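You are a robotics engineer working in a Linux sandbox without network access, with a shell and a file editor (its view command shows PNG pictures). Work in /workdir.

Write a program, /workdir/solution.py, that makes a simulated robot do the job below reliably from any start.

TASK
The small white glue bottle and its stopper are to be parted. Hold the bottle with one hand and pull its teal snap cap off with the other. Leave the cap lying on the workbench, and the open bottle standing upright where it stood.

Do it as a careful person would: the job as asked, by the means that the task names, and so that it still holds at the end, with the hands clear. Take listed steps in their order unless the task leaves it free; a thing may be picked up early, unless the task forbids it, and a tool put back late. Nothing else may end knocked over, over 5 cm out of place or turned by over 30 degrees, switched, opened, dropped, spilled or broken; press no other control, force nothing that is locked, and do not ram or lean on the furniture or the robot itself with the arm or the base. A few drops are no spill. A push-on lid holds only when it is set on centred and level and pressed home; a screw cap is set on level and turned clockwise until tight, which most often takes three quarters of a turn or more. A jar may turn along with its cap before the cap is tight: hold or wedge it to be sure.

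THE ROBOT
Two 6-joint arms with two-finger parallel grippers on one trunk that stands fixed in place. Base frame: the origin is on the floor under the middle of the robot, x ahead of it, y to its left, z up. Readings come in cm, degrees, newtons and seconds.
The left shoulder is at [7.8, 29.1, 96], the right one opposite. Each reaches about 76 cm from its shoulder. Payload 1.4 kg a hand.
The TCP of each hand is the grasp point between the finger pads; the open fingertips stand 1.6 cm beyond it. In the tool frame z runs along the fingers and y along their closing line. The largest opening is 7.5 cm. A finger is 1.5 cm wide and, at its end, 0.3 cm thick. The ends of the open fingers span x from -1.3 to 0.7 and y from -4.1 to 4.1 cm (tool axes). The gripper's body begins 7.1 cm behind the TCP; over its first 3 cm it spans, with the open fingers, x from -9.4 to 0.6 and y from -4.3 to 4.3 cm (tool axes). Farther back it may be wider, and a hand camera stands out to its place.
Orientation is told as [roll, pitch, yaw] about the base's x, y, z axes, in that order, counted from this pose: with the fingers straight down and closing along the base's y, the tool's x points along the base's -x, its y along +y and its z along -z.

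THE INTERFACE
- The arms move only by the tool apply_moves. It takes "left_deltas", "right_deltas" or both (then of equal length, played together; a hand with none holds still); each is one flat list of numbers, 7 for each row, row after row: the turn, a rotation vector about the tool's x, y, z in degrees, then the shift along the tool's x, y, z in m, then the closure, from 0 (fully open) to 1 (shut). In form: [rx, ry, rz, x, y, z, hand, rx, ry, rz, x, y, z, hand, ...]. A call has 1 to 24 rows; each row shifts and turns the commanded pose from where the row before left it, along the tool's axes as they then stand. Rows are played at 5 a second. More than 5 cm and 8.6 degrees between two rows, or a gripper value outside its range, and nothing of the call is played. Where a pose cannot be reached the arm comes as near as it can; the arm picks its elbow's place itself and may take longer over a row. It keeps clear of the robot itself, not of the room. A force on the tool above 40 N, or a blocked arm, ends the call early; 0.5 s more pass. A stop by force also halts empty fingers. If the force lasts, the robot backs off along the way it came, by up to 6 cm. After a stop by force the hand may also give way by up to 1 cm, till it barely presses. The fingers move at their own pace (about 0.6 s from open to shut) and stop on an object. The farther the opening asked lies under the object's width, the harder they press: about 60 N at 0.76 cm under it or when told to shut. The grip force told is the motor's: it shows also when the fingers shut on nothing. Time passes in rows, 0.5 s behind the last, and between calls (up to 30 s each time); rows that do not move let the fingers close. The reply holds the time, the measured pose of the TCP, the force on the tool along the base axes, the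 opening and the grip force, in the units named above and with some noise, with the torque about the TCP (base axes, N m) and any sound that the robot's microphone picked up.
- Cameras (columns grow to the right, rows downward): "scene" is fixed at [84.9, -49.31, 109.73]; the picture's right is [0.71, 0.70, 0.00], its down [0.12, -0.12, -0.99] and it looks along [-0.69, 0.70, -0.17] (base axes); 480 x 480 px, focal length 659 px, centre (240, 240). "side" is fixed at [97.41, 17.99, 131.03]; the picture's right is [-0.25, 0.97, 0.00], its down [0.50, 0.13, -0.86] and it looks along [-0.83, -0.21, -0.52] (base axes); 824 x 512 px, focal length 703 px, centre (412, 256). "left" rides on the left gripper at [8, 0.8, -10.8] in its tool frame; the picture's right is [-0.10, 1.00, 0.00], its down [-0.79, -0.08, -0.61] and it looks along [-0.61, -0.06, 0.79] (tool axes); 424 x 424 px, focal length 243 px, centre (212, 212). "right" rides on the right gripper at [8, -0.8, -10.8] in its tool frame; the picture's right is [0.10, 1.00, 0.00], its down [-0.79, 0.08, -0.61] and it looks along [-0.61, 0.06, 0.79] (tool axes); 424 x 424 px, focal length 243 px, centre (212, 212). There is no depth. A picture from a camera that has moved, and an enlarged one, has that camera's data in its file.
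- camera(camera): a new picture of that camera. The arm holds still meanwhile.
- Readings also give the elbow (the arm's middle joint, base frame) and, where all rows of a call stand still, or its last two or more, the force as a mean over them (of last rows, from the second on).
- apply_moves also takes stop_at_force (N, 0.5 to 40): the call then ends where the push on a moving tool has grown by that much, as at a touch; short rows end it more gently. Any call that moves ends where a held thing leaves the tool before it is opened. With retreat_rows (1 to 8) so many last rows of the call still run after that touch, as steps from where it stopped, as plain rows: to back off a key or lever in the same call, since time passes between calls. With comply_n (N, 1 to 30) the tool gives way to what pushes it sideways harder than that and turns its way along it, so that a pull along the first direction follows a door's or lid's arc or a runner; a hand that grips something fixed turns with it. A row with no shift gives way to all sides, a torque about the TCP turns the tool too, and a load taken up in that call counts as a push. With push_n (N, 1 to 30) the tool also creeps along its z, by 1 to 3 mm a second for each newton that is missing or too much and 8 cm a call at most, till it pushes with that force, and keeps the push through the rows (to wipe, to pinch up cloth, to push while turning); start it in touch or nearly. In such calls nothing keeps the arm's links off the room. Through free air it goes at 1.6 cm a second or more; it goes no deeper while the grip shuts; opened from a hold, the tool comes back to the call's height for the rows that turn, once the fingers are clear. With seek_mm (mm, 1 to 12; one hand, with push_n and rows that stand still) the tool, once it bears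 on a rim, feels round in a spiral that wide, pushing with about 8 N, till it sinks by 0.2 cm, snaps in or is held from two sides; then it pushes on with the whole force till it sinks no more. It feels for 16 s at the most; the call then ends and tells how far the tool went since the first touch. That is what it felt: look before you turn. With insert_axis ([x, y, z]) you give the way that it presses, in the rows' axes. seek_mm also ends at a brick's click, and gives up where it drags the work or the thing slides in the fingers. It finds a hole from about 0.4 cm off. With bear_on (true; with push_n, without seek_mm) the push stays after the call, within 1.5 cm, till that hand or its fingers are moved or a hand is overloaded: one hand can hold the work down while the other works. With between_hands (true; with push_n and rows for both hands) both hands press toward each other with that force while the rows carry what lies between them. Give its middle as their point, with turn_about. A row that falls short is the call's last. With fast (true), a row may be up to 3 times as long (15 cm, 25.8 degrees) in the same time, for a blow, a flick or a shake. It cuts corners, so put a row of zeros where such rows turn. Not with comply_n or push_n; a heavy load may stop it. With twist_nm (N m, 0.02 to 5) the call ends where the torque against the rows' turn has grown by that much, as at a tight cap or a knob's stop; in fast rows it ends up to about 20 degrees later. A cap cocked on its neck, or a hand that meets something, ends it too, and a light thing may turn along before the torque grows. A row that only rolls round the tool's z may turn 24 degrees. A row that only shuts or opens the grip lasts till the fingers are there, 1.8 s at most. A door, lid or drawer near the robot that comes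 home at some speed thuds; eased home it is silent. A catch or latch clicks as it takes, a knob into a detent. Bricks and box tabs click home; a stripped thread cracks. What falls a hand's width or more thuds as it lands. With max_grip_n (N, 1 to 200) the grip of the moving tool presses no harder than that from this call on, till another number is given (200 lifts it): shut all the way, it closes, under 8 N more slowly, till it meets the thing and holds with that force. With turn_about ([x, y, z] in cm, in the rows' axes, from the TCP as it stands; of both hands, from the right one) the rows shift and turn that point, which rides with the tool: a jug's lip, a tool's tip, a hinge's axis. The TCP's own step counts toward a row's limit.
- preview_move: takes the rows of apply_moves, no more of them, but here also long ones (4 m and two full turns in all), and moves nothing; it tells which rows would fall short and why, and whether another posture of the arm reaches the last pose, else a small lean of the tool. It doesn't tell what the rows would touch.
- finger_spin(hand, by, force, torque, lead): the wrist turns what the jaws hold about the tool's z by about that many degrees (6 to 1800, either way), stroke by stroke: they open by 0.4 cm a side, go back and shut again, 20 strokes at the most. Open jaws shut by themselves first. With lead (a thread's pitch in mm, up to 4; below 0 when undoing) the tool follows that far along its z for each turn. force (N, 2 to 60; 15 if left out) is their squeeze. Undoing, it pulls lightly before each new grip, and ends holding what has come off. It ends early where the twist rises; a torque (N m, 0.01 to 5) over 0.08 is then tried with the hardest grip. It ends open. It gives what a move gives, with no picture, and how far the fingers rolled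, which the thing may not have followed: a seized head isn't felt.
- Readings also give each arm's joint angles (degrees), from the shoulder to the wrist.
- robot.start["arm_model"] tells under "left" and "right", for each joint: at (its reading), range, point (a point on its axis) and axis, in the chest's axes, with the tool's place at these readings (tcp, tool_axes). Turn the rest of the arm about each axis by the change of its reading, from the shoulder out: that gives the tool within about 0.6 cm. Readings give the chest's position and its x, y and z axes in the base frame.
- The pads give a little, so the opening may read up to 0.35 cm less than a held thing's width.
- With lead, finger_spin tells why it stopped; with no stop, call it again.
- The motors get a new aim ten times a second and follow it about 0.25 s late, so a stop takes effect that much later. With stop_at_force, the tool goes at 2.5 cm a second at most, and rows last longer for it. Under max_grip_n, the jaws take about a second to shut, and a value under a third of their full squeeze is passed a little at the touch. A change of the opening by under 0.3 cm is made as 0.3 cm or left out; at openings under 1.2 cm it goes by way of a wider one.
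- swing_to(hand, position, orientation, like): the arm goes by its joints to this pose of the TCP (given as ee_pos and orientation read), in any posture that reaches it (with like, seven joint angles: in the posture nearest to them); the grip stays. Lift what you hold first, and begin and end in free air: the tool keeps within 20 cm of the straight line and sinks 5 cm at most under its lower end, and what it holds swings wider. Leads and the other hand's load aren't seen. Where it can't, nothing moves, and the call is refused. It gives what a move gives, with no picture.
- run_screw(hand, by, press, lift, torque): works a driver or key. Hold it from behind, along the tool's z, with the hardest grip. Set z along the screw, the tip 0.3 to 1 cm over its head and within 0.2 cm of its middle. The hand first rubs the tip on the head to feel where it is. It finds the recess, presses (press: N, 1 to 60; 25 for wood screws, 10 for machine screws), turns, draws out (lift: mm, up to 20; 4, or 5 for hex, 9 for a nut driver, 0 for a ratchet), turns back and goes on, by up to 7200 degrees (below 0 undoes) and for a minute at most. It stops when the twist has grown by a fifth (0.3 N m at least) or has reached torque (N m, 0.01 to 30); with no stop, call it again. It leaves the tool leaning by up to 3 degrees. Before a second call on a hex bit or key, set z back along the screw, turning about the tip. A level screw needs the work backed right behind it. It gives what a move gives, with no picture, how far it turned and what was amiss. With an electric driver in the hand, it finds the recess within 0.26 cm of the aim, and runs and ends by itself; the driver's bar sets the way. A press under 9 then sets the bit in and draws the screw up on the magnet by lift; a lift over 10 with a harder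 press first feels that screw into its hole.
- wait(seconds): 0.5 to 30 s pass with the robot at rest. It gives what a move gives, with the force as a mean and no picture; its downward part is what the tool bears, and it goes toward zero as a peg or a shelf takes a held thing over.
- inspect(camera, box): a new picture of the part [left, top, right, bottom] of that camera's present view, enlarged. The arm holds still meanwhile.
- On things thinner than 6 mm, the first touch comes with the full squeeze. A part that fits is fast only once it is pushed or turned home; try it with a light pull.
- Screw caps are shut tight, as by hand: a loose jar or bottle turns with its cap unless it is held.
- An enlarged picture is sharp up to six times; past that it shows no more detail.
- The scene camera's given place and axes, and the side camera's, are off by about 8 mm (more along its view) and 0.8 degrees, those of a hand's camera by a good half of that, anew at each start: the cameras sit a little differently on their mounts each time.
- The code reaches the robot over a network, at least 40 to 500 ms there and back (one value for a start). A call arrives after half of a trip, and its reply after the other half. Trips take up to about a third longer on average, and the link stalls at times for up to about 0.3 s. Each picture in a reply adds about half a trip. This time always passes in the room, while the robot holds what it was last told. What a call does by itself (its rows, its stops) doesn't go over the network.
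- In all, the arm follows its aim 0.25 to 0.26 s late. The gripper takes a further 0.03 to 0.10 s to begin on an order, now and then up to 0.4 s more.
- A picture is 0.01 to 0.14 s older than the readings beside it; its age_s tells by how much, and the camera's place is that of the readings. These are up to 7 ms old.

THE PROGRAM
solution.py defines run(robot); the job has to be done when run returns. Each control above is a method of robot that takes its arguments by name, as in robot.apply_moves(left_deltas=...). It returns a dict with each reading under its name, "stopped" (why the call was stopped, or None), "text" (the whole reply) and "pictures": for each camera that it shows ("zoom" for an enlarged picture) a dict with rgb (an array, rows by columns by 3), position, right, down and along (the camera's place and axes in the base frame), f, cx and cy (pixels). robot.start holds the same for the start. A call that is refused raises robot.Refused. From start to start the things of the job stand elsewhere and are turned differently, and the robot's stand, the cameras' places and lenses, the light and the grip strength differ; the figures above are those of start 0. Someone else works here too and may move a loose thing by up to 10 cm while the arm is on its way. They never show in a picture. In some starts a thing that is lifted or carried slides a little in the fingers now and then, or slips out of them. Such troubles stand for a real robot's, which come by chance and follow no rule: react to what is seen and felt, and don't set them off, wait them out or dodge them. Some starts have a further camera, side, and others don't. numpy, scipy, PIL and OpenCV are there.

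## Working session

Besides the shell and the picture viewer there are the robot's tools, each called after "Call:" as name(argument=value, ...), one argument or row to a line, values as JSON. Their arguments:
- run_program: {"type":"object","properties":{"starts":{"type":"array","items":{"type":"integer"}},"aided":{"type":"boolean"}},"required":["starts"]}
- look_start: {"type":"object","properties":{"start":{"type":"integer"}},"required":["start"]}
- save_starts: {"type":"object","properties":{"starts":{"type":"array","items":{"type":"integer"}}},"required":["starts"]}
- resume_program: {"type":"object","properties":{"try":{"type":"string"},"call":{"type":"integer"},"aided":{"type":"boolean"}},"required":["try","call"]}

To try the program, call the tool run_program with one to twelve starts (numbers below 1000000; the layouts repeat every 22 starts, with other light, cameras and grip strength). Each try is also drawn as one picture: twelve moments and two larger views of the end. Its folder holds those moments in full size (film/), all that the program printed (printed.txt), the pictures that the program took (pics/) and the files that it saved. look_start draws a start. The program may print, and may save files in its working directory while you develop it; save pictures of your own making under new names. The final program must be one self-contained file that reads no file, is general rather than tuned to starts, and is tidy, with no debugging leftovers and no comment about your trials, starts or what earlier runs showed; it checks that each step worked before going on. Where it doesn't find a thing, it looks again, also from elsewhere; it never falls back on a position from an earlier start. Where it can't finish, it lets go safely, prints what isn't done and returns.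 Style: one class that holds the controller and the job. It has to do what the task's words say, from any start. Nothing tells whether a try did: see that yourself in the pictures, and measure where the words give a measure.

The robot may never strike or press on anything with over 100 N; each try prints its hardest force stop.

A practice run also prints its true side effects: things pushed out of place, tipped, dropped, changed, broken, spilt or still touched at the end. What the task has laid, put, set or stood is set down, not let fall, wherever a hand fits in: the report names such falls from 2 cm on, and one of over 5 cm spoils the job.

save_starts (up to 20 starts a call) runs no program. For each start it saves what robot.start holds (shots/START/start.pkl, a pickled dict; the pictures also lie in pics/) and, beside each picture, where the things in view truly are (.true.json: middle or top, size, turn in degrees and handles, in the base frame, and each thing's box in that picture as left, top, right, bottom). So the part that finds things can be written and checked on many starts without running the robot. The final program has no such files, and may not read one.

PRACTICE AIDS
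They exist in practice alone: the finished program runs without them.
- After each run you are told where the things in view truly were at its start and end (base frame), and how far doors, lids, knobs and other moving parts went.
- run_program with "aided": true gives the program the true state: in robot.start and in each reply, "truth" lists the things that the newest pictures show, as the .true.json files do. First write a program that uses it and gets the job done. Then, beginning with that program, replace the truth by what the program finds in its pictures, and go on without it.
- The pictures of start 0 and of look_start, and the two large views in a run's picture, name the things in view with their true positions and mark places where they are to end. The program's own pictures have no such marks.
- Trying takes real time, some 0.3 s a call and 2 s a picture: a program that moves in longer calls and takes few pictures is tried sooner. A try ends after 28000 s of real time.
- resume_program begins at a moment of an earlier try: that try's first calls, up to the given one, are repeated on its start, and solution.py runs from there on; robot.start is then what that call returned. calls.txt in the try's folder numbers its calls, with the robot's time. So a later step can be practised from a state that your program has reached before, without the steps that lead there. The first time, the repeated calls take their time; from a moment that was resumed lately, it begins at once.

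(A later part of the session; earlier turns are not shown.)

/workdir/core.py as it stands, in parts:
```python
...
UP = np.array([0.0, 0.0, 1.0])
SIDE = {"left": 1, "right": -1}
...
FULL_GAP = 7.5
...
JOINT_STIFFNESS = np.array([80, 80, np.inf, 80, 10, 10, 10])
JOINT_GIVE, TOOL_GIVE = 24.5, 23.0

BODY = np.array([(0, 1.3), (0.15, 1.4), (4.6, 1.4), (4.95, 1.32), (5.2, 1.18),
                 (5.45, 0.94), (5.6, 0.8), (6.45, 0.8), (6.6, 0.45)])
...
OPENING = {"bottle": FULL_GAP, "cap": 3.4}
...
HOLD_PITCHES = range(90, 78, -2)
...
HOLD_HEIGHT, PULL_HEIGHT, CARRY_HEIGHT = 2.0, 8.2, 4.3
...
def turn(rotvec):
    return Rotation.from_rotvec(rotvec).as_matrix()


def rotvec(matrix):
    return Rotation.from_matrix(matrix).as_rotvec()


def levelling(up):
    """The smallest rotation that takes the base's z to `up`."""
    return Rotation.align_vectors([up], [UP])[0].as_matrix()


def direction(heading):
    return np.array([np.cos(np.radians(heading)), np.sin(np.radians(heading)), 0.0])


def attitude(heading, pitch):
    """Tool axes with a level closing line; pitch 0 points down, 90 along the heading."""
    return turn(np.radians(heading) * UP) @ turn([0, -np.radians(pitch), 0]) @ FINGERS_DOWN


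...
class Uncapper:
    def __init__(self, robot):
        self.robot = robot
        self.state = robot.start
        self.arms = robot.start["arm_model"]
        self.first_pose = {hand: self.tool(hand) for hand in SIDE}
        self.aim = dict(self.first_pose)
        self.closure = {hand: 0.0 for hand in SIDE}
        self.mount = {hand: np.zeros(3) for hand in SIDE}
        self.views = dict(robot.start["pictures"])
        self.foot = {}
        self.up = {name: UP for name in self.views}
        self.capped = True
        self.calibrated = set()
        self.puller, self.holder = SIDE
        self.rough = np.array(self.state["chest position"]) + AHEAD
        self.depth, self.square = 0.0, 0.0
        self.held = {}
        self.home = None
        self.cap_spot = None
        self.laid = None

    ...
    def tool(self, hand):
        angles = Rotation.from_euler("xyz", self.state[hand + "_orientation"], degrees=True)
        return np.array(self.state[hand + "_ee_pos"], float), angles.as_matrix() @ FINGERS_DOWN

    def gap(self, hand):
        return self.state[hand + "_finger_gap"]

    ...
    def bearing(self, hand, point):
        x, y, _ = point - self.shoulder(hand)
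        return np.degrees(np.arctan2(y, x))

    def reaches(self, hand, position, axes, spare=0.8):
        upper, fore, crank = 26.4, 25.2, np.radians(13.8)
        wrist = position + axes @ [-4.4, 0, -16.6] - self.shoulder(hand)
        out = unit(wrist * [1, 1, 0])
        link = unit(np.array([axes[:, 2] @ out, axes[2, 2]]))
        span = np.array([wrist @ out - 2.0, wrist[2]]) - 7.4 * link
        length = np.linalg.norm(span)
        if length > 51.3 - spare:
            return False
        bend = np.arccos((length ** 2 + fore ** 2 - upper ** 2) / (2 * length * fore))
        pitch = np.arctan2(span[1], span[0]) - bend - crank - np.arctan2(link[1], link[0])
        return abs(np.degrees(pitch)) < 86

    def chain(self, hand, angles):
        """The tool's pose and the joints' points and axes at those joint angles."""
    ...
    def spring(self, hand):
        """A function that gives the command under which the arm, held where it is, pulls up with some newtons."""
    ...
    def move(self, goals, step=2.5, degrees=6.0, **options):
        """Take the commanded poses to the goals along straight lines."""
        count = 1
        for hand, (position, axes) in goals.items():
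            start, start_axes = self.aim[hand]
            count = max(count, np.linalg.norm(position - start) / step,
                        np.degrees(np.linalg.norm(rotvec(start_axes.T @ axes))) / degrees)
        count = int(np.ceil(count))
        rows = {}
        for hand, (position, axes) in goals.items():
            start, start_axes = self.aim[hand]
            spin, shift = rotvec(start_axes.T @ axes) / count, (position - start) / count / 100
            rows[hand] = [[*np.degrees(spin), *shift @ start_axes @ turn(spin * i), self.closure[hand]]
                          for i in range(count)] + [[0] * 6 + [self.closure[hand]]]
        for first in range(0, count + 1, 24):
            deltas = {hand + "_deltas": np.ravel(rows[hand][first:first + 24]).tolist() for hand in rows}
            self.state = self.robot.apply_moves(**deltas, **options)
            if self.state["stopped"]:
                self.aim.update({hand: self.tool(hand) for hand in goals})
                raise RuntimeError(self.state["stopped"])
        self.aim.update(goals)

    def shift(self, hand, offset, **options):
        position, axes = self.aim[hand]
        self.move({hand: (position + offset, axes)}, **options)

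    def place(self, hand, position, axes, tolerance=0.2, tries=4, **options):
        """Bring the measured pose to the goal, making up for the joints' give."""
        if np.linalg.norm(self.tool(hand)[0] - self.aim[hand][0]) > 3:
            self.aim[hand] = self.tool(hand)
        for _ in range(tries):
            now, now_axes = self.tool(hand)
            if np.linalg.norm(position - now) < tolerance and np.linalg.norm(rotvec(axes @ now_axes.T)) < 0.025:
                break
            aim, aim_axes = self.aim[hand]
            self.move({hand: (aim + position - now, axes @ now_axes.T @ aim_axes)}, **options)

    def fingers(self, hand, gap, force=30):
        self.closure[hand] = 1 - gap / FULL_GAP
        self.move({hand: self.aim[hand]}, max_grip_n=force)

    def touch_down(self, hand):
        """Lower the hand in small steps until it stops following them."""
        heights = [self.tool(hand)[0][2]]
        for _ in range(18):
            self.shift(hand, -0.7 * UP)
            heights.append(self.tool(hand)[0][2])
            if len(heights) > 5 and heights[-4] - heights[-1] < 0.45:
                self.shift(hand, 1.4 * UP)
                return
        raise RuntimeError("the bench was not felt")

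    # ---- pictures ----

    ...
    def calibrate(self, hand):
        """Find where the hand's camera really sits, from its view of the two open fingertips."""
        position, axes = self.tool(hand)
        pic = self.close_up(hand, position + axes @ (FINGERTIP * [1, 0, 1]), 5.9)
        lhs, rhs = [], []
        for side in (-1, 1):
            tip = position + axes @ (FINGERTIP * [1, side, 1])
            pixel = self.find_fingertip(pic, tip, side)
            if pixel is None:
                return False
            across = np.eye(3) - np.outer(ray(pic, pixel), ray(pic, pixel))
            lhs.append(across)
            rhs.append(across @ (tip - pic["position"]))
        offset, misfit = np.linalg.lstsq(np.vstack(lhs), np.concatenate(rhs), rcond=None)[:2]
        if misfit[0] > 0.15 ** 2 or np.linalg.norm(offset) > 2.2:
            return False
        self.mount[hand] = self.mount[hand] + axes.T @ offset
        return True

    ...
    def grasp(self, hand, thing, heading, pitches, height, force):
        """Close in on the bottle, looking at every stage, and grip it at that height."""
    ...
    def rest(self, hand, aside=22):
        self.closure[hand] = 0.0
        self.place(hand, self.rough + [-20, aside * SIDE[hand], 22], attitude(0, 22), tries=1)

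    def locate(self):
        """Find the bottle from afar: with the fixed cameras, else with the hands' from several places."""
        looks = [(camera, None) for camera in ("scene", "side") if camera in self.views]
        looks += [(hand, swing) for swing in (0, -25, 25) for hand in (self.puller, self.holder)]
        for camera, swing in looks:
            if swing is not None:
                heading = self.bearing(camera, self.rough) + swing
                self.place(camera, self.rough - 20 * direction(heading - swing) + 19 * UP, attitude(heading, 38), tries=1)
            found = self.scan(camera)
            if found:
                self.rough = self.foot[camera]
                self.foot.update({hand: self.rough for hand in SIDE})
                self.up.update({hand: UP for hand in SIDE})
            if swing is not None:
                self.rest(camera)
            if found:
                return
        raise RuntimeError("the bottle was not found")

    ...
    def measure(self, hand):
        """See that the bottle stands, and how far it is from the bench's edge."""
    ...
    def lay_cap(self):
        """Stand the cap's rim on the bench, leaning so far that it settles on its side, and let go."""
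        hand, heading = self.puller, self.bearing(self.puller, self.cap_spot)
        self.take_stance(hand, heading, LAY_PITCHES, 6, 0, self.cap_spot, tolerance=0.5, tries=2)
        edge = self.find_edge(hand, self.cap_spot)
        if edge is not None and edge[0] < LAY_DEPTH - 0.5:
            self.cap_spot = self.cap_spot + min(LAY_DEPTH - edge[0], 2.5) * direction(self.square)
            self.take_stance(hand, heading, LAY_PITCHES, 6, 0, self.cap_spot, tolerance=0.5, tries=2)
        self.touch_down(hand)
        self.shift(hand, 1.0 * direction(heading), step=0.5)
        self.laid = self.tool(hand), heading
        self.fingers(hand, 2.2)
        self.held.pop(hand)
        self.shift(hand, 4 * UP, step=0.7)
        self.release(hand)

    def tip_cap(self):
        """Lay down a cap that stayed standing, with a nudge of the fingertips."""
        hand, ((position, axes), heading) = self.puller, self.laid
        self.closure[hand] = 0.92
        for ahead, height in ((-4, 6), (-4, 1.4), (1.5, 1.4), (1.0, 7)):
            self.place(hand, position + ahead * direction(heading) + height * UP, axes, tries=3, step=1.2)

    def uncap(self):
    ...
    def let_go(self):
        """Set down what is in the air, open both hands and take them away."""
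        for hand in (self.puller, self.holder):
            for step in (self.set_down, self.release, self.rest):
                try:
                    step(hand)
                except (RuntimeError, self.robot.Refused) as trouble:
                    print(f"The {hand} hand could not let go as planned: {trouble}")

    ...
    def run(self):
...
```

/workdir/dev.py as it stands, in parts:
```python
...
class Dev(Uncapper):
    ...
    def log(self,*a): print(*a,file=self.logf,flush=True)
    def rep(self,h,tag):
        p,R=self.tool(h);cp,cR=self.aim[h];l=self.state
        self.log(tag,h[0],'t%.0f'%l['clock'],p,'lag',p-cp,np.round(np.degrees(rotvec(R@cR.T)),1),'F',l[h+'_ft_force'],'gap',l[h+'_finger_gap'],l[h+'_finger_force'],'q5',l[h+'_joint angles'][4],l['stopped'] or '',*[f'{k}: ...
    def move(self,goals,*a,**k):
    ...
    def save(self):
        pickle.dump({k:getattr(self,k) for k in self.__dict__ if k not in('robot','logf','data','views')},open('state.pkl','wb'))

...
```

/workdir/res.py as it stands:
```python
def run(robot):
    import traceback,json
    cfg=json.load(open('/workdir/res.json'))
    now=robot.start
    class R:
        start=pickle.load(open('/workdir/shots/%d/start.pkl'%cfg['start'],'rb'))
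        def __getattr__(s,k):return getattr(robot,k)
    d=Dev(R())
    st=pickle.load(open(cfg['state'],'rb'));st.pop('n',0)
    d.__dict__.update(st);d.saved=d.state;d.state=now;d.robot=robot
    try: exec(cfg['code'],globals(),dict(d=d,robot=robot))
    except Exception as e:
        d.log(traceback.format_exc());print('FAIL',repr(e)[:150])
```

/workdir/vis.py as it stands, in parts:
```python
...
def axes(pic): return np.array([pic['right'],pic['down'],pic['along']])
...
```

```bash
cd /workdir && python - <<'EOF'
s=open('core.py').read()
def rep(a,b):
    global s
    assert s.count(a)==1,(s.count(a),a)
    s=s.replace(a,b)
rep("JOINT_GIVE, TOOL_GIVE = 24.5, 23.0\n","JOINT_GIVE, TOOL_GIVE = 24.5, 23.0\nSTRAIGHT_ELBOW = 145\n")
rep('''        if np.linalg.norm(self.tool(hand)[0] - self.aim[hand][0]) > 3:
            self.aim[hand] = self.tool(hand)
        for _ in range(tries):
            now, now_axes = self.tool(hand)
            if np.linalg.norm(position - now) < tolerance and np.linalg.norm(rotvec(axes @ now_axes.T)) < 0.025:
                break
            aim, aim_axes = self.aim[hand]
            self.move({hand: (aim + position - now, axes @ now_axes.T @ aim_axes)}, **options)
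''','''        for _ in range(tries):
            if self.is_at(hand, position, axes, tolerance, 1.45):
                break
            (now, now_axes), (aim, aim_axes) = self.tool(hand), self.aim[hand]
            self.move({hand: (aim + position - now, axes @ now_axes.T @ aim_axes)}, **options)
            if not self.is_at(hand, *self.aim[hand], 4.5, 10):
                self.aim[hand] = self.tool(hand)
                raise RuntimeError(f"the {hand} arm did not follow")

    def hover(self, hand, position, axes):
        """Go to a pose in free air, drawn in toward the shoulder until it is in easy reach."""
        poses = [position - back * direction(self.bearing(hand, position)) for back in range(30)]
        self.place(hand, next((p for p in poses if self.reaches(hand, p, axes, 3)), position), axes, tries=1)

    def unlock(self, hand):
        """Swing an arm whose elbow has gone past straight back to its first posture."""
        if self.state[hand + "_joint angles"][3] > STRAIGHT_ELBOW:
            first = self.robot.start
            self.state = self.robot.swing_to(hand=hand, position=first[hand + "_ee_pos"],
                                             orientation=first[hand + "_orientation"],
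                                             like=first[hand + "_joint angles"])
            self.aim[hand] = self.tool(hand)
''')
rep('''    def gap(self, hand):
''','''    def is_at(self, hand, position, axes, distance, degrees):
        now, now_axes = self.tool(hand)
        return np.linalg.norm(position - now) < distance and angle_between(axes, now_axes) < degrees

    def gap(self, hand):
''')
rep('''def levelling(up):
''','''def angle_between(axes, other_axes):
    return np.degrees(np.linalg.norm(rotvec(axes.T @ other_axes)))


def levelling(up):
''')
rep('''            count = max(count, np.linalg.norm(position - start) / step,
                        np.degrees(np.linalg.norm(rotvec(start_axes.T @ axes))) / degrees)
''','''            count = max(count, np.linalg.norm(position - start) / step, angle_between(start_axes, axes) / degrees)
''')
rep("self.place(hand, self.rough + [-20, aside * SIDE[hand], 22], attitude(0, 22), tries=1)","self.hover(hand, self.rough + [-20, aside * SIDE[hand], 22], attitude(0, 22))")
rep("self.place(camera, self.rough - 20 * direction(heading - swing) + 19 * UP, attitude(heading, 38), tries=1)","self.hover(camera, self.rough - 20 * direction(heading - swing) + 19 * UP, attitude(heading, 38))")
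rep("self.shift(hand, 4 * UP, step=0.7)","self.shift(hand, 4 * UP - direction(heading), step=0.7)")
rep('''        for ahead, height in ((-4, 6), (-4, 1.4), (1.5, 1.4), (1.0, 7)):
            self.place(hand, position + ahead * direction(heading) + height * UP, axes, tries=3, step=1.2)
''','''        for back, height, tries in ((5, 6, 2), (5, 1.3, 3), (0, 1.3, 1), (3, 6, 1)):
            self.place(hand, position - back * direction(heading) + height * UP, axes, tries=tries, step=1.2)
''')
rep("for step in (self.set_down, self.release, self.rest):","for step in (self.set_down, self.release, self.unlock, self.rest):")
open('core.py','w').write(s)
d=open('dev.py').read()
d=d.replace("'q5',l[h+'_joint angles'][4]","'q4',l[h+'_joint angles'][3],'q5',l[h+'_joint angles'][4]")
open('dev.py','w').write(d)
EOF
cat > res_code.py <<'EOF'
d.state=robot.start
d.aim={h:d.tool(h) for h in SIDE}
print(d.state['left_joint angles'],d.tool('left')[0])
try:
    d.measure('left');d.grasp('left','bottle',-40,HOLD_PITCHES,HOLD_HEIGHT,20)
except RuntimeError as e:print(e)
print(d.state['left_joint angles'],d.tool('left')[0])
d.let_go()
print(d.state['left_joint angles'],d.tool('left')[0],d.tool('left')[0]-d.aim['left'][0])
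d.run()
EOF
grep -n ' 9[0-9]\.[0-9] s' runs/024_start7/calls.txt
python - <<'EOF'
import json
json.dump({"start":7,"state":"/workdir/runs/024_start7/state.pkl","code":"exec(open('/workdir/res_code.py').read(),dict(globals(),d=d,robot=robot))"},open('/workdir/res.json','w'))
EOF
cat core.py dev.py res.py > solution.py
```

```text
75:75 93.1 s apply_moves
76:76 93.2 s camera
77:77 95.8 s apply_moves
78:78 95.9 s inspect
79:79 96.1 s camera
80:80 97.3 s apply_moves
81:81 99.9 s apply_moves
```

```bash
cd /workdir && python - <<'EOF'
s=open('core.py').read()
def rep(a,b):
    global s
    assert s.count(a)==1,(s.count(a),a)
    s=s.replace(a,b)
rep('''            first = self.robot.start
            self.state = self.robot.swing_to(hand=hand, position=first[hand + "_ee_pos"],
                                             orientation=first[hand + "_orientation"],
                                             like=first[hand + "_joint angles"])
''','''            self.state = self.robot.swing_to(hand=hand, position=self.first[hand + "_ee_pos"],
                                             orientation=self.first[hand + "_orientation"],
                                             like=self.first[hand + "_joint angles"])
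''')
rep("        self.state = robot.start\n","        self.first = self.state = robot.start\n")
open('core.py','w').write(s)
d=open('dev.py').read()
d=d.replace("not in('robot','logf','data','views')","not in('robot','logf','data','views','first')")
open('dev.py','w').write(d)
EOF
cat > res_code.py <<'EOF'
d.state=robot.start
d.aim={h:d.tool(h) for h in SIDE}
d.held={};d.foot={k:np.array([66.4,-14.,78.9]) for k in d.foot};d.rough=d.foot['left'];d.depth=3.2
print(d.state['left_joint angles'],d.tool('left')[0])
try:
    d.grasp('left','bottle',-40,HOLD_PITCHES,HOLD_HEIGHT,20)
except RuntimeError as e:print(e)
print(d.state['left_joint angles'],d.tool('left')[0])
d.let_go()
print(d.state['left_joint angles'],d.tool('left')[0],d.tool('left')[0]-d.aim['left'][0])
d.run()
EOF
cat core.py dev.py res.py > solution.py
```

```text
(no output)
```

Call:
resume_program(
  try="024_start7",
  call=79,
)

```text
start 7: the program ran to its end; ended at 131 s after 43 calls; force stops 0; side effects: none; picture: runs/025_start7/film.png
truly, at the start (base frame, cm): instant glue bottle middle [72.0, -9.6, 82.3], turned -90.0 degrees
truly, at the end (base frame, cm): instant glue bottle middle [65.8, -13.4, 82.3], turned -86.0 degrees; glue cap middle [65.8, -13.4, 86.0], turned -86.0 degrees
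[36.5, 81.1, 0.0, 0.8, 57.8, 91.2, 1.0] [57.34 -7.68 88.31]
the left arm did not follow
[35.6, 83.8, 0.0, 0.3, 44.6, 86.0, -1.5] [ 60.67 -10.41  88.88]
The left hand could not let go as planned: stopped in row 4 (left hand): the arm was blocked; the commanded pose is now the measured one
The left hand could not let go as planned: the left arm did not follow
[35.6, 82.7, 0.0, 3.6, 44.1, 86.2, -1.3] [ 60.39 -10.22  87.93] [0. 0. 0.]
Setback: the left arm did not follow
The left hand could not let go as planned: the left arm did not follow
The left hand could not let go as planned: the left arm did not follow
Setback: the left arm did not follow
The left hand could not let go as planned: the left arm did not follow
The left hand could not let go as planned: the left arm did not follow
Setback: the left arm did not follow
The left hand could not let go as planned: the left arm did not follow
Setback: the left arm did not follow
The left hand could not let go as planned: the left arm did not follow
Setback: the left arm did not follow
The left hand could not let go as planned: the left arm did not follow
Not done: the cap is still on.
```

```bash
cd /workdir && python - <<'EOF'
s=open('core.py').read()
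def rep(a,b):
    global s
    assert s.count(a)==1,(s.count(a),a)
    s=s.replace(a,b)
rep("STRAIGHT_ELBOW = 145\n","STRAIGHT_ELBOW = 13.8\n")
rep('[3] > STRAIGHT_ELBOW:','[3] < STRAIGHT_ELBOW:')
rep("26.4, 25.2, np.radians(13.8)","26.4, 25.2, np.radians(STRAIGHT_ELBOW)")
rep("for step in (self.set_down, self.release, self.unlock, self.rest):","for step in (self.set_down, self.release, self.rest):")
rep('''        position, axes = self.tool(hand)
        self.fingers(hand, FULL_GAP if self.gap(hand) > 3.6 else OPENING[self.held.get(hand, "cap")])
        self.held.pop(hand, None)
        if position[2] < self.rough[2] + 16:
''','''        position, axes = self.tool(hand)
        self.fingers(hand, FULL_GAP if self.gap(hand) > 3.6 else OPENING[self.held.get(hand, "cap")])
        self.held.pop(hand, None)
        if self.state[hand + "_joint angles"][3] < STRAIGHT_ELBOW:
            self.swing_back(hand)
        elif position[2] < self.rough[2] + 16:
''')
i=s.index("    def unlock(self");j=s.index("    def fingers(self")
s=s[:i]+'''    def swing_back(self, hand):
        """Return to the arm's first posture by its joints, which frees an elbow that has gone past straight."""
        self.state = self.robot.swing_to(hand=hand, position=self.first[hand + "_ee_pos"],
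                                         orientation=self.first[hand + "_orientation"],
                                         like=self.first[hand + "_joint angles"])
        self.aim[hand] = self.tool(hand)

'''+s[j:]
open('core.py','w').write(s)
EOF
cat core.py dev.py res.py > solution.py
```

```text
(no output)
```

Call:
resume_program(
  try="024_start7",
  call=79,
)

```text
start 7: the program ran to its end; ended at 358 s after 215 calls; force stops 0; side effects: glue was pushed out of place; picture: runs/026_start7/film.png
truly, at the start (base frame, cm): instant glue bottle middle [72.0, -9.6, 82.3], turned -90.0 degrees
truly, at the end (base frame, cm): instant glue bottle middle [75.1, -14.9, 82.3], turned -85.0 degrees; glue cap middle [69.2, -28.5, 78.6], turned -82.0 degrees
truly, parts that move: compass leg turns from 0 (shut) to 75 (open) degrees: 12 at the start, 12 to 12 on the way, 12 at the end
[36.5, 81.1, 0.0, 0.8, 57.8, 91.2, 1.0] [57.37 -7.66 88.32]
the left arm did not follow
[36.0, 82.9, 0.0, 0.4, 48.3, 87.6, -0.8] [59.7  -9.83 88.8 ]
The left hand could not let go as planned: stopped in row 2 (left hand): the arm was blocked; the commanded pose is now the measured one
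[40.1, 68.8, 0.0, 1.5, 88.9, 85.7, 28.2] [44.01 -6.35 95.83] [0. 0. 0.]
Setback: the left arm did not follow
Setback: stopped in row 5 (right hand): the held thing left the tool; the commanded pose is now the measured one
```

```bash
cd /workdir && head -40 runs/026_start7/log.txt | cut -c1-210; echo ...; grep -n -B22 -A25 'left the tool' runs/026_start7/log.txt | cut -c1-210
```

```text
== grasp left bottle -40 2.0 20
mv l t97 [57.36 -7.66 88.31] lag [-0.01  0.   -0.01] [0. 0. 0.] F [-0.7, 0.6, 1.3] gap 7.5 0.1 q4 0.8 q5 57.8 
mv l t100 [59.7  -9.83 88.8 ] lag [-1.73 -0.01  1.49] [25.6 32.9  1.2] F [-2.5, 1.3, 0.5] gap 7.5 0.0 q4 0.4 q5 48.3 
== let_go
== release right
mv r t101 [ 44.5  -35.73 100.32] lag [ 0.01 -0.02  0.01] [0. 0. 0.] F [-2.6, 0.6, -1.9] gap 7.5 0.0 q4 83.9 q5 58.9 
mv r t102 [ 46.38 -36.04 100.97] lag [-0.01 -0.06  0.08] [0.1 0.1 0.1] F [-4.2, 0.7, -1.6] gap 7.5 0.0 q4 74.1 q5 64.0 
  placed [-0.02 -0.04  0.07]
== release left
mv l t103 [59.7  -9.81 88.75] lag [ 0.    0.02 -0.05] [0. 0. 0.] F [-2.4, 1.4, 1.0] gap 7.5 0.1 q4 0.5 q5 48.3 
mv l t106 [44.01 -6.35 95.83] lag [0. 0. 0.] [0. 0. 0.] F [-0.9, 1.8, -0.5] gap 7.5 0.0 q4 1.5 q5 88.9 stopped in row 2 (left hand): the arm was blocked; the commanded pose is now the measured one
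== locate
FIT 1 scene ('0.83', array([ 64.65, -13.54,  77.86]), 'd', array([-1.75,  0.46, -1.04]), array([-0. ,  0.1]), 'teal 0.41 0.06 -0.00')
FIT 2 scene ('0.86', array([ 64.45, -13.64,  77.66]), 'd', array([-0.23, -0.07, -0.2 ]), array([-0.2,  0.3]), 'teal 0.40 0.10 -0.01')
== get_ready
mv l t107 [44.01 -6.34 95.82] lag [ -0.44 -14.7   -3.84] [-12.5   6.9 -15.2] F [-0.6, 0.4, -0.9] gap 7.5 0.1 q4 1.5 q5 88.9 
== let_go
== release right
mv r t108 [ 46.41 -35.99 100.99] lag [ 0.02 -0.01  0.1 ] [0.2 0.  0.2] F [-0.1, 0.6, -0.7] gap 7.5 0.0 q4 74.1 q5 64.0 
mv r t109 [ 44.39 -35.65  99.32] lag [-0.04 -0.02 -0.24] [0.5 0.8 0.4] F [4.9, -1.4, 2.4] gap 7.5 0.0 q4 83.8 q5 59.6 
  placed [-0.06 -0.01 -0.34]
== release left
mv l t110 [44.01 -6.34 95.81] lag [ 0.    0.   -0.01] [0. 0. 0.] F [-0.3, 0.2, -0.3] gap 7.5 0.1 q4 1.5 q5 88.9 
mv l t114 [43.9   8.31 99.98] lag [-0.55 -0.05  0.32] [-0.2 -0.  -0.1] F [-4.9, 2.3, -2.4] gap 7.5 0.1 q4 64.3 q5 68.1 
  placed [-0.55 -0.05  0.32]
== locate
FIT 3 scene ('0.84', array([ 64.65, -13.54,  77.86]), 'd', array([0.2, 0.1, 0.2]), array([-0. ,  0.1]), 'teal 0.41 0.06 -0.01')
FIT 4 scene ('0.86', array([ 64.46, -13.64,  77.68]), 'd', array([-0.21, -0.06, -0.19]), array([-0.2,  0.3]), 'teal 0.40 0.10 -0.01')
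== get_ready
mv l t116 [44.42  8.36 99.7 ] lag [-0.58 -0.05  0.34] [-0.3 -0.  -0.1] F [-5.2, 2.9, -2.8] gap 7.5 0.0 q4 63.3 q5 67.9 
  placed [-0.04 -0.    0.02]
mv r t117 [ 44.43 -35.68  99.7 ] lag [-0.08 -0.05 -0.23] [0.3 0.7 0.4] F [4.1, -1.1, 1.7] gap 7.5 0.1 q4 84.1 q5 59.1 
  placed [-0.03 -0.04  0.02]
== check_bottle
== measure right
mv r t120 [ 54.01 -16.59  88.01] lag [ 0.06 -0.04  0.6 ] [ 0.2 -0.2  0.3] F [-0.7, -1.1, 1.6] gap 7.5 0.0 q4 116.8 q5 -14.8 
  placed [0.14 0.01 0.83]
FIT 5 right ('0.94', array([ 66.39, -12.8 ,  79.15]), 'd', array([1.89, 0.73, 1.48]), array([-0.5, -1.2]), 'teal 0.37 0.29 -0.01')
EDGE (np.float64(3.2999999999996774), np.float64(-0.0))
== way_to_edge
...
99-FIT 17 right ('0.93', array([ 65.81, -12.76,  78.88]), 'd', array([-0.01, -0.02,  0.02]), array([-0.8,  0.3]), 'teal 0.45 0.38 -0.00')
100-  placed [0.09 0.09 0.06]
101-mv r t171 [ 65.58 -13.05  87.11] lag [-0.09 -0.09  0.62] [ 0.2 -0.5  0.3] F [-4.0, -1.0, 0.7] gap 1.23 17.1 q4 70.3 q5 -3.8 
102-== pull
103-mv l t173 [ 65.2  -13.4   81.03] lag [ 1.24 -0.97  5.89] [-5.2 -7.7 -0.1] F [3.6, -3.0, 2.3] gap 2.71 16.0 q4 53.3 q5 -48.2 
104-mv r t173 [ 65.52 -12.97  87.13] lag [-0.9  -0.29 -1.86] [-0.6  4.  -0.5] F [-6.8, -0.4, -2.8] gap 1.23 17.1 q4 70.2 q5 -3.5 
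105-mv l t175 [ 65.2  -13.32  80.89] lag [ 2.17 -1.55  8.56] [ -7.7 -11.2  -0.1] F [4.1, -2.2, 3.9] gap 2.71 16.3 q4 53.5 q5 -48.2 
106-mv r t175 [ 65.53 -12.92  87.25] lag [-1.31 -0.42 -3.43] [-1.1  6.8 -1.2] F [1.4, -0.6, -4.8] gap 1.23 16.8 q4 70.3 q5 -3.8 
107-mv l t176 [ 65.09 -13.29  80.76] lag [ 3.12 -2.27 11.17] [-10.1 -14.5  -0.1] F [5.1, -2.8, 4.2] gap 2.71 21.4 q4 53.9 q5 -48.1 
108-mv r t176 [ 65.55 -12.91  87.32] lag [-1.64 -0.58 -5.07] [-1.5  9.6 -1.9] F [2.0, 0.1, -4.5] gap 1.23 19.4 q4 70.3 q5 -4.0 
109-mv l t178 [ 65.07 -13.2   80.5 ] lag [ 4.29 -3.01 13.56] [-12.5 -17.7  -0.1] F [3.9, -2.6, 7.1] gap 2.7 26.1 q4 54.1 q5 -47.8 
110-mv r t178 [ 65.57 -12.97  87.37] lag [-1.91 -0.81 -6.74] [-1.9 12.5 -2.6] F [0.8, 0.0, -4.7] gap 1.22 26.6 q4 70.3 q5 -4.1 
111-mv l t180 [ 64.93 -13.11  80.39] lag [ 5.46 -3.85 16.  ] [-14.9 -21.2  -0. ] F [5.0, -3.7, 9.5] gap 2.7 26.2 q4 55.0 q5 -48.2 
112-mv r t180 [ 65.53 -12.8   87.52] lag [-2.17 -0.8  -8.32] [-2.3 15.1 -3.1] F [-1.1, 0.0, -9.0] gap 1.22 26.3 q4 70.5 q5 -4.4 
113-mv l t181 [ 64.85 -13.1   80.24] lag [ 6.8  -4.84 18.3 ] [-17.3 -24.7  -0.1] F [2.2, -1.3, 13.2] gap 2.68 32.1 q4 55.2 q5 -48.1 
114-mv r t181 [ 65.53 -12.77  87.6 ] lag [-2.33 -0.92 -9.97] [-2.8 17.8 -3.8] F [-4.1, 0.5, -11.0] gap 1.22 32.3 q4 70.4 q5 -4.4 
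115-mv l t182 [ 64.88 -13.01  80.25] lag [ 6.96 -4.85 18.53] [-17.5 -25.    0. ] F [3.7, -2.4, 11.6] gap 2.68 31.5 q4 55.3 q5 -48.2 
116-mv r t182 [ 65.57 -12.78  87.71] lag [ -2.38  -1.07 -11.6 ] [-3.1 20.6 -4.6] F [-4.0, 1.3, -13.5] gap 1.22 32.2 q4 70.4 q5 -4.4 
117-mv l t184 [ 64.89 -13.01  80.28] lag [ 6.97 -4.85 18.56] [-17.5 -25.1   0. ] F [1.6, -2.1, 11.3] gap 2.68 31.7 q4 55.3 q5 -48.2 
118-mv r t184 [ 65.57 -12.73  87.82] lag [ -2.4   -1.15 -13.23] [-3.6 23.2 -5.1] F [-4.9, -0.5, -15.0] gap 1.22 32.0 q4 70.4 q5 -4.5 
119-mv l t185 [ 65.13 -12.98  80.72] lag [ 7.21 -4.82 19.  ] [-17.6 -25.7   0.5] F [3.9, -1.9, 11.5] gap 2.68 32.2 q4 55.0 q5 -48.4 
120-mv r t185 [ 65.82 -12.6   88.33] lag [ -2.12  -1.15 -14.45] [-3.3 24.8 -5.6] F [-7.7, -0.7, -17.2] gap 1.22 31.9 q4 70.3 q5 -6.0 
121:mv l t187 [ 65.38 -12.67  81.99] lag [0. 0. 0.] [0. 0. 0.] F [-6.8, 5.8, 5.3] gap 2.7 32.6 q4 56.0 q5 -50.8 stopped in row 5 (right hand): the held thing left the tool; the commanded pose is now the measure
122:mv r t187 [ 68.06 -11.19 103.71] lag [0. 0. 0.] [0. 0. 0.] F [-0.9, 0.5, -0.6] gap 0.0 9.3 q4 62.4 q5 -19.1 stopped in row 5 (right hand): the held thing left the tool; the commanded pose is now the measure
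123-== let_go
124-== release right
125-mv r t188 [ 68.06 -11.21 103.71] lag [ 0.   -0.02  0.  ] [0. 0. 0.] F [-0.9, 0.4, -0.1] gap 3.4 0.1 q4 62.4 q5 -19.1 
126-mv r t192 [ 44.41 -35.49  99.73] lag [-0.05  0.13  0.05] [ 0.1 -0.2  0.7] F [-5.3, 0.5, -2.6] gap 7.5 0.0 q4 84.2 q5 59.2 
127-  placed [-0.05  0.15  0.05]
128-== stand_bottle left
129-mv l t194 [ 65.26 -12.69  81.03] lag [ 0.18 -0.23  0.5 ] [-0.1  0.2 -0.1] F [1.3, -0.6, 1.0] gap 2.7 32.0 q4 55.7 q5 -48.3 
130-mv l t195 [ 65.24 -12.68  80.95] lag [ 0.48 -0.45  1.86] [-1.4 -1.6 -0.1] F [0.5, -0.6, 1.8] gap 2.7 32.0 q4 55.8 q5 -48.4 
131-mv l t196 [ 65.27 -12.67  81.05] lag [ 0.04 -0.1  -0.22] [ 0.4  1.1 -0. ] F [2.6, -2.7, 0.1] gap 2.7 32.3 q4 55.8 q5 -48.5 
132-== release left
133-mv l t197 [ 65.19 -12.66  80.71] lag [-0.04 -0.09 -0.56] [ 0.8  1.6 -0.1] F [1.3, -0.8, 0.9] gap 7.48 0.0 q4 55.9 q5 -47.8 
134-mv l t199 [ 62.66 -10.69  81.8 ] lag [-0.31  0.01 -2.81] [ 2.5  3.9 -0.2] F [4.2, -2.5, -2.9] gap 7.48 0.1 q4 73.1 q5 -52.9 
135-  placed [-0.27  0.1  -2.25]
136-mv l t201 [61.19 -9.5  92.98] lag [ 0.3  -0.57 -2.88] [ 2.5  3.8 -0.9] F [4.8, -4.6, -2.2] gap 7.48 0.0 q4 68.9 q5 -10.3 
137-  placed [ 0.6  -0.58 -0.07]
138-mv l t204 [ 44.88   8.15 102.53] lag [ 0.72 -0.78 -0.02] [ 1.5  2.8 -1.2] F [-7.2, 4.1, -5.4] gap 7.48 0.2 q4 51.4 q5 76.1 
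139-  placed [ 0.42 -0.21  2.85]
140-== locate
141-FIT 18 scene None
142-FIT 19 scene None
143-FIT 20 scene None
144-FIT 21 scene None
145-FIT 22 scene None
146-FIT 23 side None
147-FIT 24 side None
```

View /workdir/runs/026_start7/film.png

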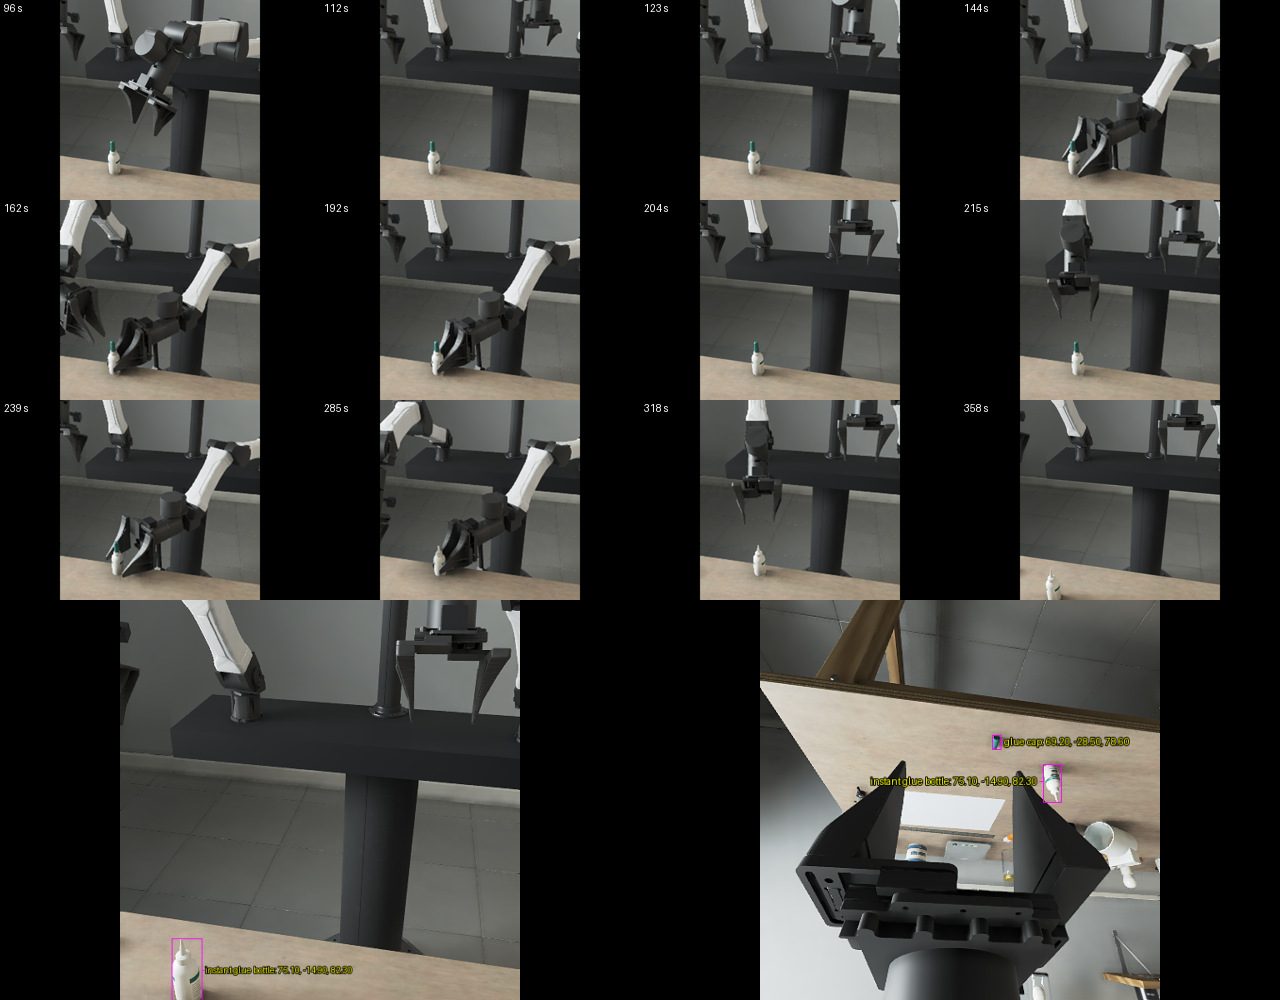

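```bash
cd /workdir && n=$(grep -n '== pull' runs/026_start7/log.txt | tail -1 | cut -d: -f1); sed -n "$((n-12)),$((n+28))p" runs/026_start7/log.txt | cut -c1-200; sed -n 84,102p runs/026_start7/log.txt | cut -c1-200; for d in runs/0*_start*; do f=$(grep '^F ' $d/printed.txt 2>/dev/null); [ -n "$f" ] && echo -n "${d#runs/}:${f#F } "; done
```

```text
mv r t256 [ 64.82 -14.64  87.12] lag [ 0.06 -0.27  0.44] [-0.  -0.6 -0.2] F [-3.5, 0.0, 1.0] gap 3.52 0.1 q4 74.6 q5 -5.7 
mv r t257 [ 64.75 -14.58  87.09] lag [ 0.32 -0.27  0.63] [-0.  -0.8 -0.4] F [1.8, -0.3, 1.3] gap 3.52 0.2 q4 74.6 q5 -5.7 
mv r t258 [ 64.29 -14.6   86.33] lag [ 0.13 -0.29  0.07] [-0.  -0.1 -0.6] F [3.6, -1.2, 1.0] gap 3.52 0.0 q4 76.0 q5 -6.2 
  placed [-0.19 -0.02 -0.57]
FIT 42 right ('0.91', array([ 65.95, -11.81,  78.81]), 'd', array([0.02, 0.06, 0.09]), array([-1.4,  0.2]), 'teal 0.33 0.33 -0.01')
mv r t259 [ 65.31 -12.25  87.65] lag [-0.11 -0.31  0.71] [ 0.4 -0.7  0.1] F [-5.8, -0.9, 0.6] gap 3.52 0.0 q4 71.6 q5 -5.9 
mv r t260 [ 65.52 -12.33  86.71] lag [-0.13 -0.4   0.41] [ 0.1 -0.5 -0. ] F [-8.5, -0.8, 1.9] gap 3.52 0.0 q4 71.1 q5 -5.9 
mv r t261 [ 65.56 -12.2   86.86] lag [-0.12 -0.37  0.27] [-0.  -0.4 -0.1] F [-6.3, -1.2, 0.4] gap 3.52 0.2 q4 70.8 q5 -5.7 
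  placed [ 0.02  0.04 -0.15]
FIT 43 right ('0.91', array([ 65.89, -11.66,  78.78]), 'd', array([-0.06,  0.11, -0.04]), array([-1.4, -0.2]), 'teal 0.45 0.28 -0.01')
  placed [ 0.08 -0.05 -0.11]
mv r t265 [ 65.55 -12.17  86.86] lag [-0.13 -0.34  0.27] [ 0.  -0.3 -0. ] F [-7.2, -0.5, 1.7] gap 1.24 16.4 q4 70.7 q5 -5.5 
== pull
mv l t268 [ 65.19 -12.15  80.77] lag [ 1.45 -1.    5.65] [-4.9 -6.8 -0.3] F [1.2, -1.3, 6.6] gap 2.71 15.8 q4 57.4 q5 -50.2 
mv r t268 [ 65.43 -11.93  86.99] lag [-1.01 -0.39 -2.13] [-0.7  4.2 -0.6] F [-1.5, -1.3, -1.0] gap 1.23 19.5 q4 70.5 q5 -5.1 
mv l t270 [ 64.97 -12.17  80.7 ] lag [ 2.2  -1.68  8.34] [ -7.5 -10.3  -0.3] F [7.3, -5.5, 2.4] gap 2.71 16.0 q4 58.2 q5 -50.8 
mv r t270 [ 65.41 -11.87  87.11] lag [-1.45 -0.51 -3.72] [-1.3  7.2 -1.3] F [-0.9, -0.8, -4.7] gap 1.23 19.6 q4 70.4 q5 -5.0 
mv l t271 [ 64.78 -12.07  80.42] lag [ 3.08 -2.32 10.74] [ -9.9 -13.6  -0.2] F [5.2, -3.5, 6.4] gap 2.7 21.1 q4 59.0 q5 -51.1 
mv r t271 [ 65.35 -11.84  87.14] lag [-1.88 -0.66 -5.42] [-1.7 10.3 -1.8] F [-15.2, -0.1, -5.6] gap 1.22 19.2 q4 70.4 q5 -4.9 
mv l t272 [ 64.66 -12.    80.3 ] lag [ 4.17 -3.08 13.23] [-12.1 -16.9  -0.1] F [4.2, -2.2, 8.4] gap 2.68 26.1 q4 59.9 q5 -51.0 
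mv r t272 [ 65.29 -11.72  87.25] lag [-2.24 -0.7  -7.05] [-2.3 12.9 -2.2] F [-6.4, 0.1, -7.5] gap 1.22 26.8 q4 70.4 q5 -5.0 
mv l t274 [ 64.56 -11.9   80.18] lag [ 5.41 -3.89 15.61] [-14.3 -20.3  -0.2] F [4.9, -4.0, 10.0] gap 2.68 26.2 q4 60.3 q5 -50.9 
mv r t274 [ 65.33 -11.65  87.35] lag [-2.42 -0.79 -8.7 ] [-2.7 15.7 -3. ] F [2.2, -0.1, -9.1] gap 1.22 26.4 q4 70.4 q5 -5.1 
mv l t275 [ 64.39 -11.78  79.84] lag [ 6.67 -4.75 17.68] [-16.5 -23.5  -0.2] F [2.7, -1.8, 13.3] gap 2.68 32.4 q4 61.2 q5 -50.9 
mv r t275 [ 65.32 -11.64  87.44] lag [ -2.59  -0.93 -10.36] [-3.1 18.6 -3.6] F [-3.8, -0.2, -11.9] gap 1.22 32.4 q4 70.4 q5 -5.1 
mv l t276 [ 64.39 -11.78  79.85] lag [ 6.94 -4.94 18.11] [-16.9 -24.2  -0.3] F [2.1, -1.0, 13.5] gap 2.68 32.5 q4 61.1 q5 -51.0 
mv r t276 [ 65.35 -11.62  87.51] lag [ -2.67  -1.05 -12.05] [-3.5 21.3 -4.2] F [0.7, 0.2, -13.0] gap 1.22 32.3 q4 70.4 q5 -5.2 
mv l t278 [ 64.41 -11.77  79.87] lag [ 6.96 -4.93 18.13] [-16.9 -24.2  -0.1] F [1.3, -1.7, 13.4] gap 2.68 32.4 q4 61.1 q5 -51.0 
mv r t278 [ 65.39 -11.6   87.65] lag [ -2.66  -1.17 -13.66] [-3.9 24.  -5. ] F [-1.5, -0.7, -15.6] gap 1.22 31.7 q4 70.4 q5 -5.3 
mv l t279 [ 64.47 -11.66  79.77] lag [ 7.02 -4.82 18.03] [-16.7 -24.2   0.1] F [1.3, -0.6, 14.6] gap 2.68 32.1 q4 61.1 q5 -50.8  heard:pop
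mv r t279 [ 68.09 -10.45 104.53] lag [ 0.08 -0.14  1.46] [ 0.1 -1.1 -0.5] F [2.4, 0.0, 2.7] gap 1.22 32.3 q4 64.2 q5 -19.3  heard:pop
mv l t281 [ 65.39 -12.09  81.  ] lag [0.16 0.08 0.15] [0.1 0.2 0.2] F [-5.5, 4.0, 3.0] gap 2.68 32.3 q4 57.0 q5 -50.1 
mv r t281 [ 67.41 -11.73  94.17] lag [-0.27  0.1   0.58] [-0.  -0.5  0.5] F [-8.2, -0.8, -1.3] gap 1.22 32.2 q4 53.5 q5 11.8 
== lay_cap
mv r t285 [ 67.49 -28.75  84.81] lag [0.14 0.15 0.61] [ 0.2 -1.1  0.5] F [-4.7, 0.0, 0.1] gap 1.22 31.5 q4 42.6 q5 37.7 
  placed [0.41 0.05 0.03]
EDGE (np.float64(3.9999999999996874), np.float64(-0.0))
== touch_down right
mv r t286 [ 67.3  -28.76  84.09] lag [-0.05  0.14  0.59] [ 0.1 -0.4  0.5] F [-7.3, 1.5, -0.3] gap 1.22 31.9 q4 43.0 q5 37.4 
mv r t287 [ 67.45 -28.78  83.76] lag [0.1  0.12 0.96] [ 0.2 -0.6  0.5] F [1.2, 0.1, 1.5] gap 1.22 32.0 q4 42.9 q5 36.9 
mv r t288 [ 67.25 -28.77  82.88] lag [-0.1   0.13  0.78] [ 0.1 -0.1  0.5] F [-3.1, 0.3, 2.0] gap 1.22 32.2 q4 44.4 q5 35.7 
FIT 14 right ('0.95', array([ 65.95, -12.8 ,  78.68]), 'd', array([-0.49,  0.1 , -0.47]), array([-1.1,  0. ]), 'teal 0.50 0.40 -0.01')
== grasp right cap 65.0 8.2 20
mv r t159 [ 61.43 -23.11  88.97] lag [-0.28 -0.23  0.28] [ 0.1  0.3 -0.5] F [-5.4, 0.9, 0.8] gap 3.4 0.1 q4 79.4 q5 10.8 
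mv r t161 [ 63.12 -18.62  87.33] lag [-0.2  -0.16  0.58] [ 0.3 -0.3  0.2] F [-1.6, -0.9, 0.2] gap 3.4 0.2 q4 79.4 q5 -2.2 
mv r t162 [ 63.18 -18.64  87.22] lag [-0.07 -0.11  0.77] [ 0.3 -0.7  0.5] F [-3.0, -1.1, 0.0] gap 3.4 0.0 q4 79.3 q5 -2.4 
mv r t163 [ 63.23 -18.68  87.17] lag [ 0.11 -0.1   0.9 ] [ 0.3 -1.   0.4] F [1.1, -1.3, 0.5] gap 3.4 0.0 q4 79.4 q5 -2.5 
mv r t164 [ 63.06 -18.65  86.99] lag [ 0.12 -0.06  0.86] [ 0.3 -1.   0.3] F [0.9, -1.4, 1.0] gap 3.4 0.1 q4 79.8 q5 -2.6 
  placed [ 0.01  0.04 -0.04]
FIT 15 right ('0.93', array([ 65.91, -12.75,  78.81]), 'd', array([-0.04,  0.04,  0.13]), array([-1. , -0.1]), 'teal 0.49 0.36 -0.01')
mv r t165 [ 64.06 -15.57  86.57] lag [-0.32 -0.15  0.45] [-0.  -0.3  0.5] F [-5.3, -0.3, 1.3] gap 3.4 0.1 q4 75.9 q5 -3.8 
mv r t166 [ 64.62 -15.52  87.09] lag [-0.19 -0.18  0.56] [ 0.3 -0.3  0.3] F [-4.0, -0.2, 0.8] gap 3.4 0.0 q4 75.0 q5 -5.1 
  placed [ 0.12 -0.03  0.11]
FIT 16 right ('0.91', array([ 65.83, -12.75,  78.85]), 'd', array([-0.07,  0.05,  0.04]), array([-1. ,  0.4]), 'teal 0.35 0.36 -0.01')
mv r t168 [ 65.57 -13.07  87.14] lag [-0.1  -0.11  0.65] [ 0.3 -0.9  0.5] F [-4.2, 0.1, 1.7] gap 3.4 0.0 q4 70.7 q5 -4.4 
  placed [0.09 0.07 0.09]
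FIT 17 right ('0.93', array([ 65.81, -12.76,  78.88]), 'd', array([-0.01, -0.02,  0.02]), array([-0.8,  0.3]), 'teal 0.45 0.38 -0.00')
  placed [0.09 0.09 0.06]
mv r t171 [ 65.58 -13.05  87.11] lag [-0.09 -0.09  0.62] [ 0.2 -0.5  0.3] F [-4.0, -1.0, 0.7] gap 1.23 17.1 q4 70.3 q5 -3.8 
== pull
013_start1:11 013_start17:17 013_start2:15 013_start3:13 013_start4:15 013_start7:15 014_start10:13 014_start11:15 014_start12:17 014_start13:19 014_start14:13 014_start15:15 014_start17:17 014_start5:17 014_start6:13 014_start7:15 014_start8:15 014_start9:17 015_start12:15 015_start14:15 015_start16:11 015_start18:15 015_start19:11 015_start20:19 015_start21:13 015_start22:15 015_start23:13 015_start24:15 015_start25:11 015_start5:15 017_start14:15 017_start26:15 017_start27:13 017_start28:15 017_start29:15 017_start30:13 017_start31:13 017_start32:13 017_start33:15 017_start34:15 017_start35:15 017_start36:11 018_start100:17 018_start101:15 018_start102:11 018_start103:15 018_start104:13 018_start105:13 018_start106:13 018_start107:13 018_start108:13 018_start109:15 018_start110:13 018_start111:15 019_start112:15 019_start113:15 019_start114:13 019_start115:13 019_start116:13 019_start117:13 019_start118:11 019_start119:13 019_start120:13 019_start121:15 019_start122:11 019_start123:15 023_start0:11 023_start10:11 023_start11:15 023_start13:17 023_start2:15 023_start3:13 023_start4:15 023_start5:15 023_start6:13 023_start7:17 023_start8:15 023_start9:17 024_start0:13 024_start1:13 024_start12:17 024_start13:17 024_start15:None 024_start16:11 024_start17:17 024_start18:15 024_start19:11 024_start20:15 024_start21:11 024_start7:None 
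```

```bash
cd /workdir && grep -E ' (14[0-6])\.[0-9] s' runs/023_start7/calls.txt; grep -n -B3 '== pull' runs/023_start7/log.txt | cut -c1-160;  grep -n -B3 '== pull' runs/024_start0/log.txt | cut -c1-160; grep -E ' (5[0-9])\.[0-9] s' runs/024_start0/calls.txt
```

```text
117 142.0 s apply_moves
118 145.0 s apply_moves
119 146.6 s apply_moves
180-FIT 31 right ('0.93', array([ 66.24, -13.11,  78.76]), 'd', array([-0.02, -0.  ,  0.02]), array([-0.9,  0.5]), 'teal 0.42 0.30 -0.01')
181-  placed [-0.08 -0.06 -0.04]
182-mv r t142 [ 65.91 -13.52  86.88] lag [ 0.06 -0.23  0.44] [ 0.1 -0.6  0.1] F [-6.0, -0.3, 0.1] gap 1.23 19.0 q5 -3.1 
183:== pull
69-mv l t60 [55.7  -0.52 87.45] lag [0.21 0.04 0.27] [ 0.2 -0.3  0.4] F [0.5, -0.6, -0.3] gap 3.49 0.0 q5 -25.8 
70-  placed [0.09 0.03 0.06]
71-mv l t62 [55.59 -0.65 87.51] lag [ 0.1  -0.09  0.33] [-0.  -0.5 -0.1] F [-0.1, 0.3, 0.3] gap 1.21 20.1 q5 -26.3 
72:== pull
37 50.0 s apply_moves
38 51.2 s apply_moves
39 51.5 s inspect
40 53.1 s apply_moves
41 54.3 s apply_moves
42 55.5 s apply_moves
43 56.7 s apply_moves
44 57.0 s inspect
45 58.4 s apply_moves
46 59.6 s apply_moves
```

```bash
cd /workdir && sed -n 1,183p runs/023_start7/log.txt | grep 'mv l' | tail -1 | cut -c1-170
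cat > res_code.py <<'EOF'
import re,core as C
L=[l for l in open('/workdir/runs/023_start7/log.txt').read().split('== pull')[0].split('\n') if l.startswith('mv l')][-1]
a=[np.array(x.replace(',',' ').split(),float) for x in re.findall(r'\[([^\]]*)\]',L)[:3]]
d.state=robot.start
h='left';p,R=d.tool(h)
d.aim={h:(p-a[1],turn(-np.radians(a[2]))@R),'right':d.tool('right')}
d.closure={'left':1.0,'right':1.0}
d.fingers('right',3.4)
G=type(d).__mro__[1].spring.__globals__
G['JOINT_GIVE']=99;G['TOOL_GIVE']=99
q0=np.array(d.state[h+'_joint angles'])
pos,axes,piv,sp=d.chain(h,q0);give=np.degrees(np.cross(sp,pos-piv)@UP/100/JOINT_STIFFNESS);print('give',give)
press=d.spring(h)
for f in [4,8,11,13,14,15,15.5,16,16.5,17,17.5,18,18.5,19,19.5,20,21,22,23,24]:
    c=press(-f)
    try:d.move({h:c},step=1,degrees=2,max_grip_n=40)
    except RuntimeError as e:print(f,e);break
    p,R=d.tool(h);q=np.array(d.state[h+'_joint angles'])
    print(f,'cart %.1f rot %.1f'%(np.linalg.norm(p-c[0]),angle_between(R,c[1])),'jl',(q0-give*f-q)[[1,3,4]],d.state[h+'_ft_force'])
EOF
python - <<'EOF'
import json
json.dump({"start":7,"state":"/workdir/runs/023_start7/state.pkl","code":"exec(open('/workdir/res_code.py').read(),dict(globals(),d=d,robot=robot))"},open('/workdir/res.json','w'))
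EOF
sed -i 's/import re,core as C/import re/' res_code.py; cat core.py dev.py res.py > solution.py
```

```text
mv l t123 [ 65.99 -14.09  81.42] lag [ 0.11  0.27 -0.26] [0.2 0.1 0.5] F [-6.2, 4.8, 4.3] gap 2.73 16.8 q5 -46.0 
```

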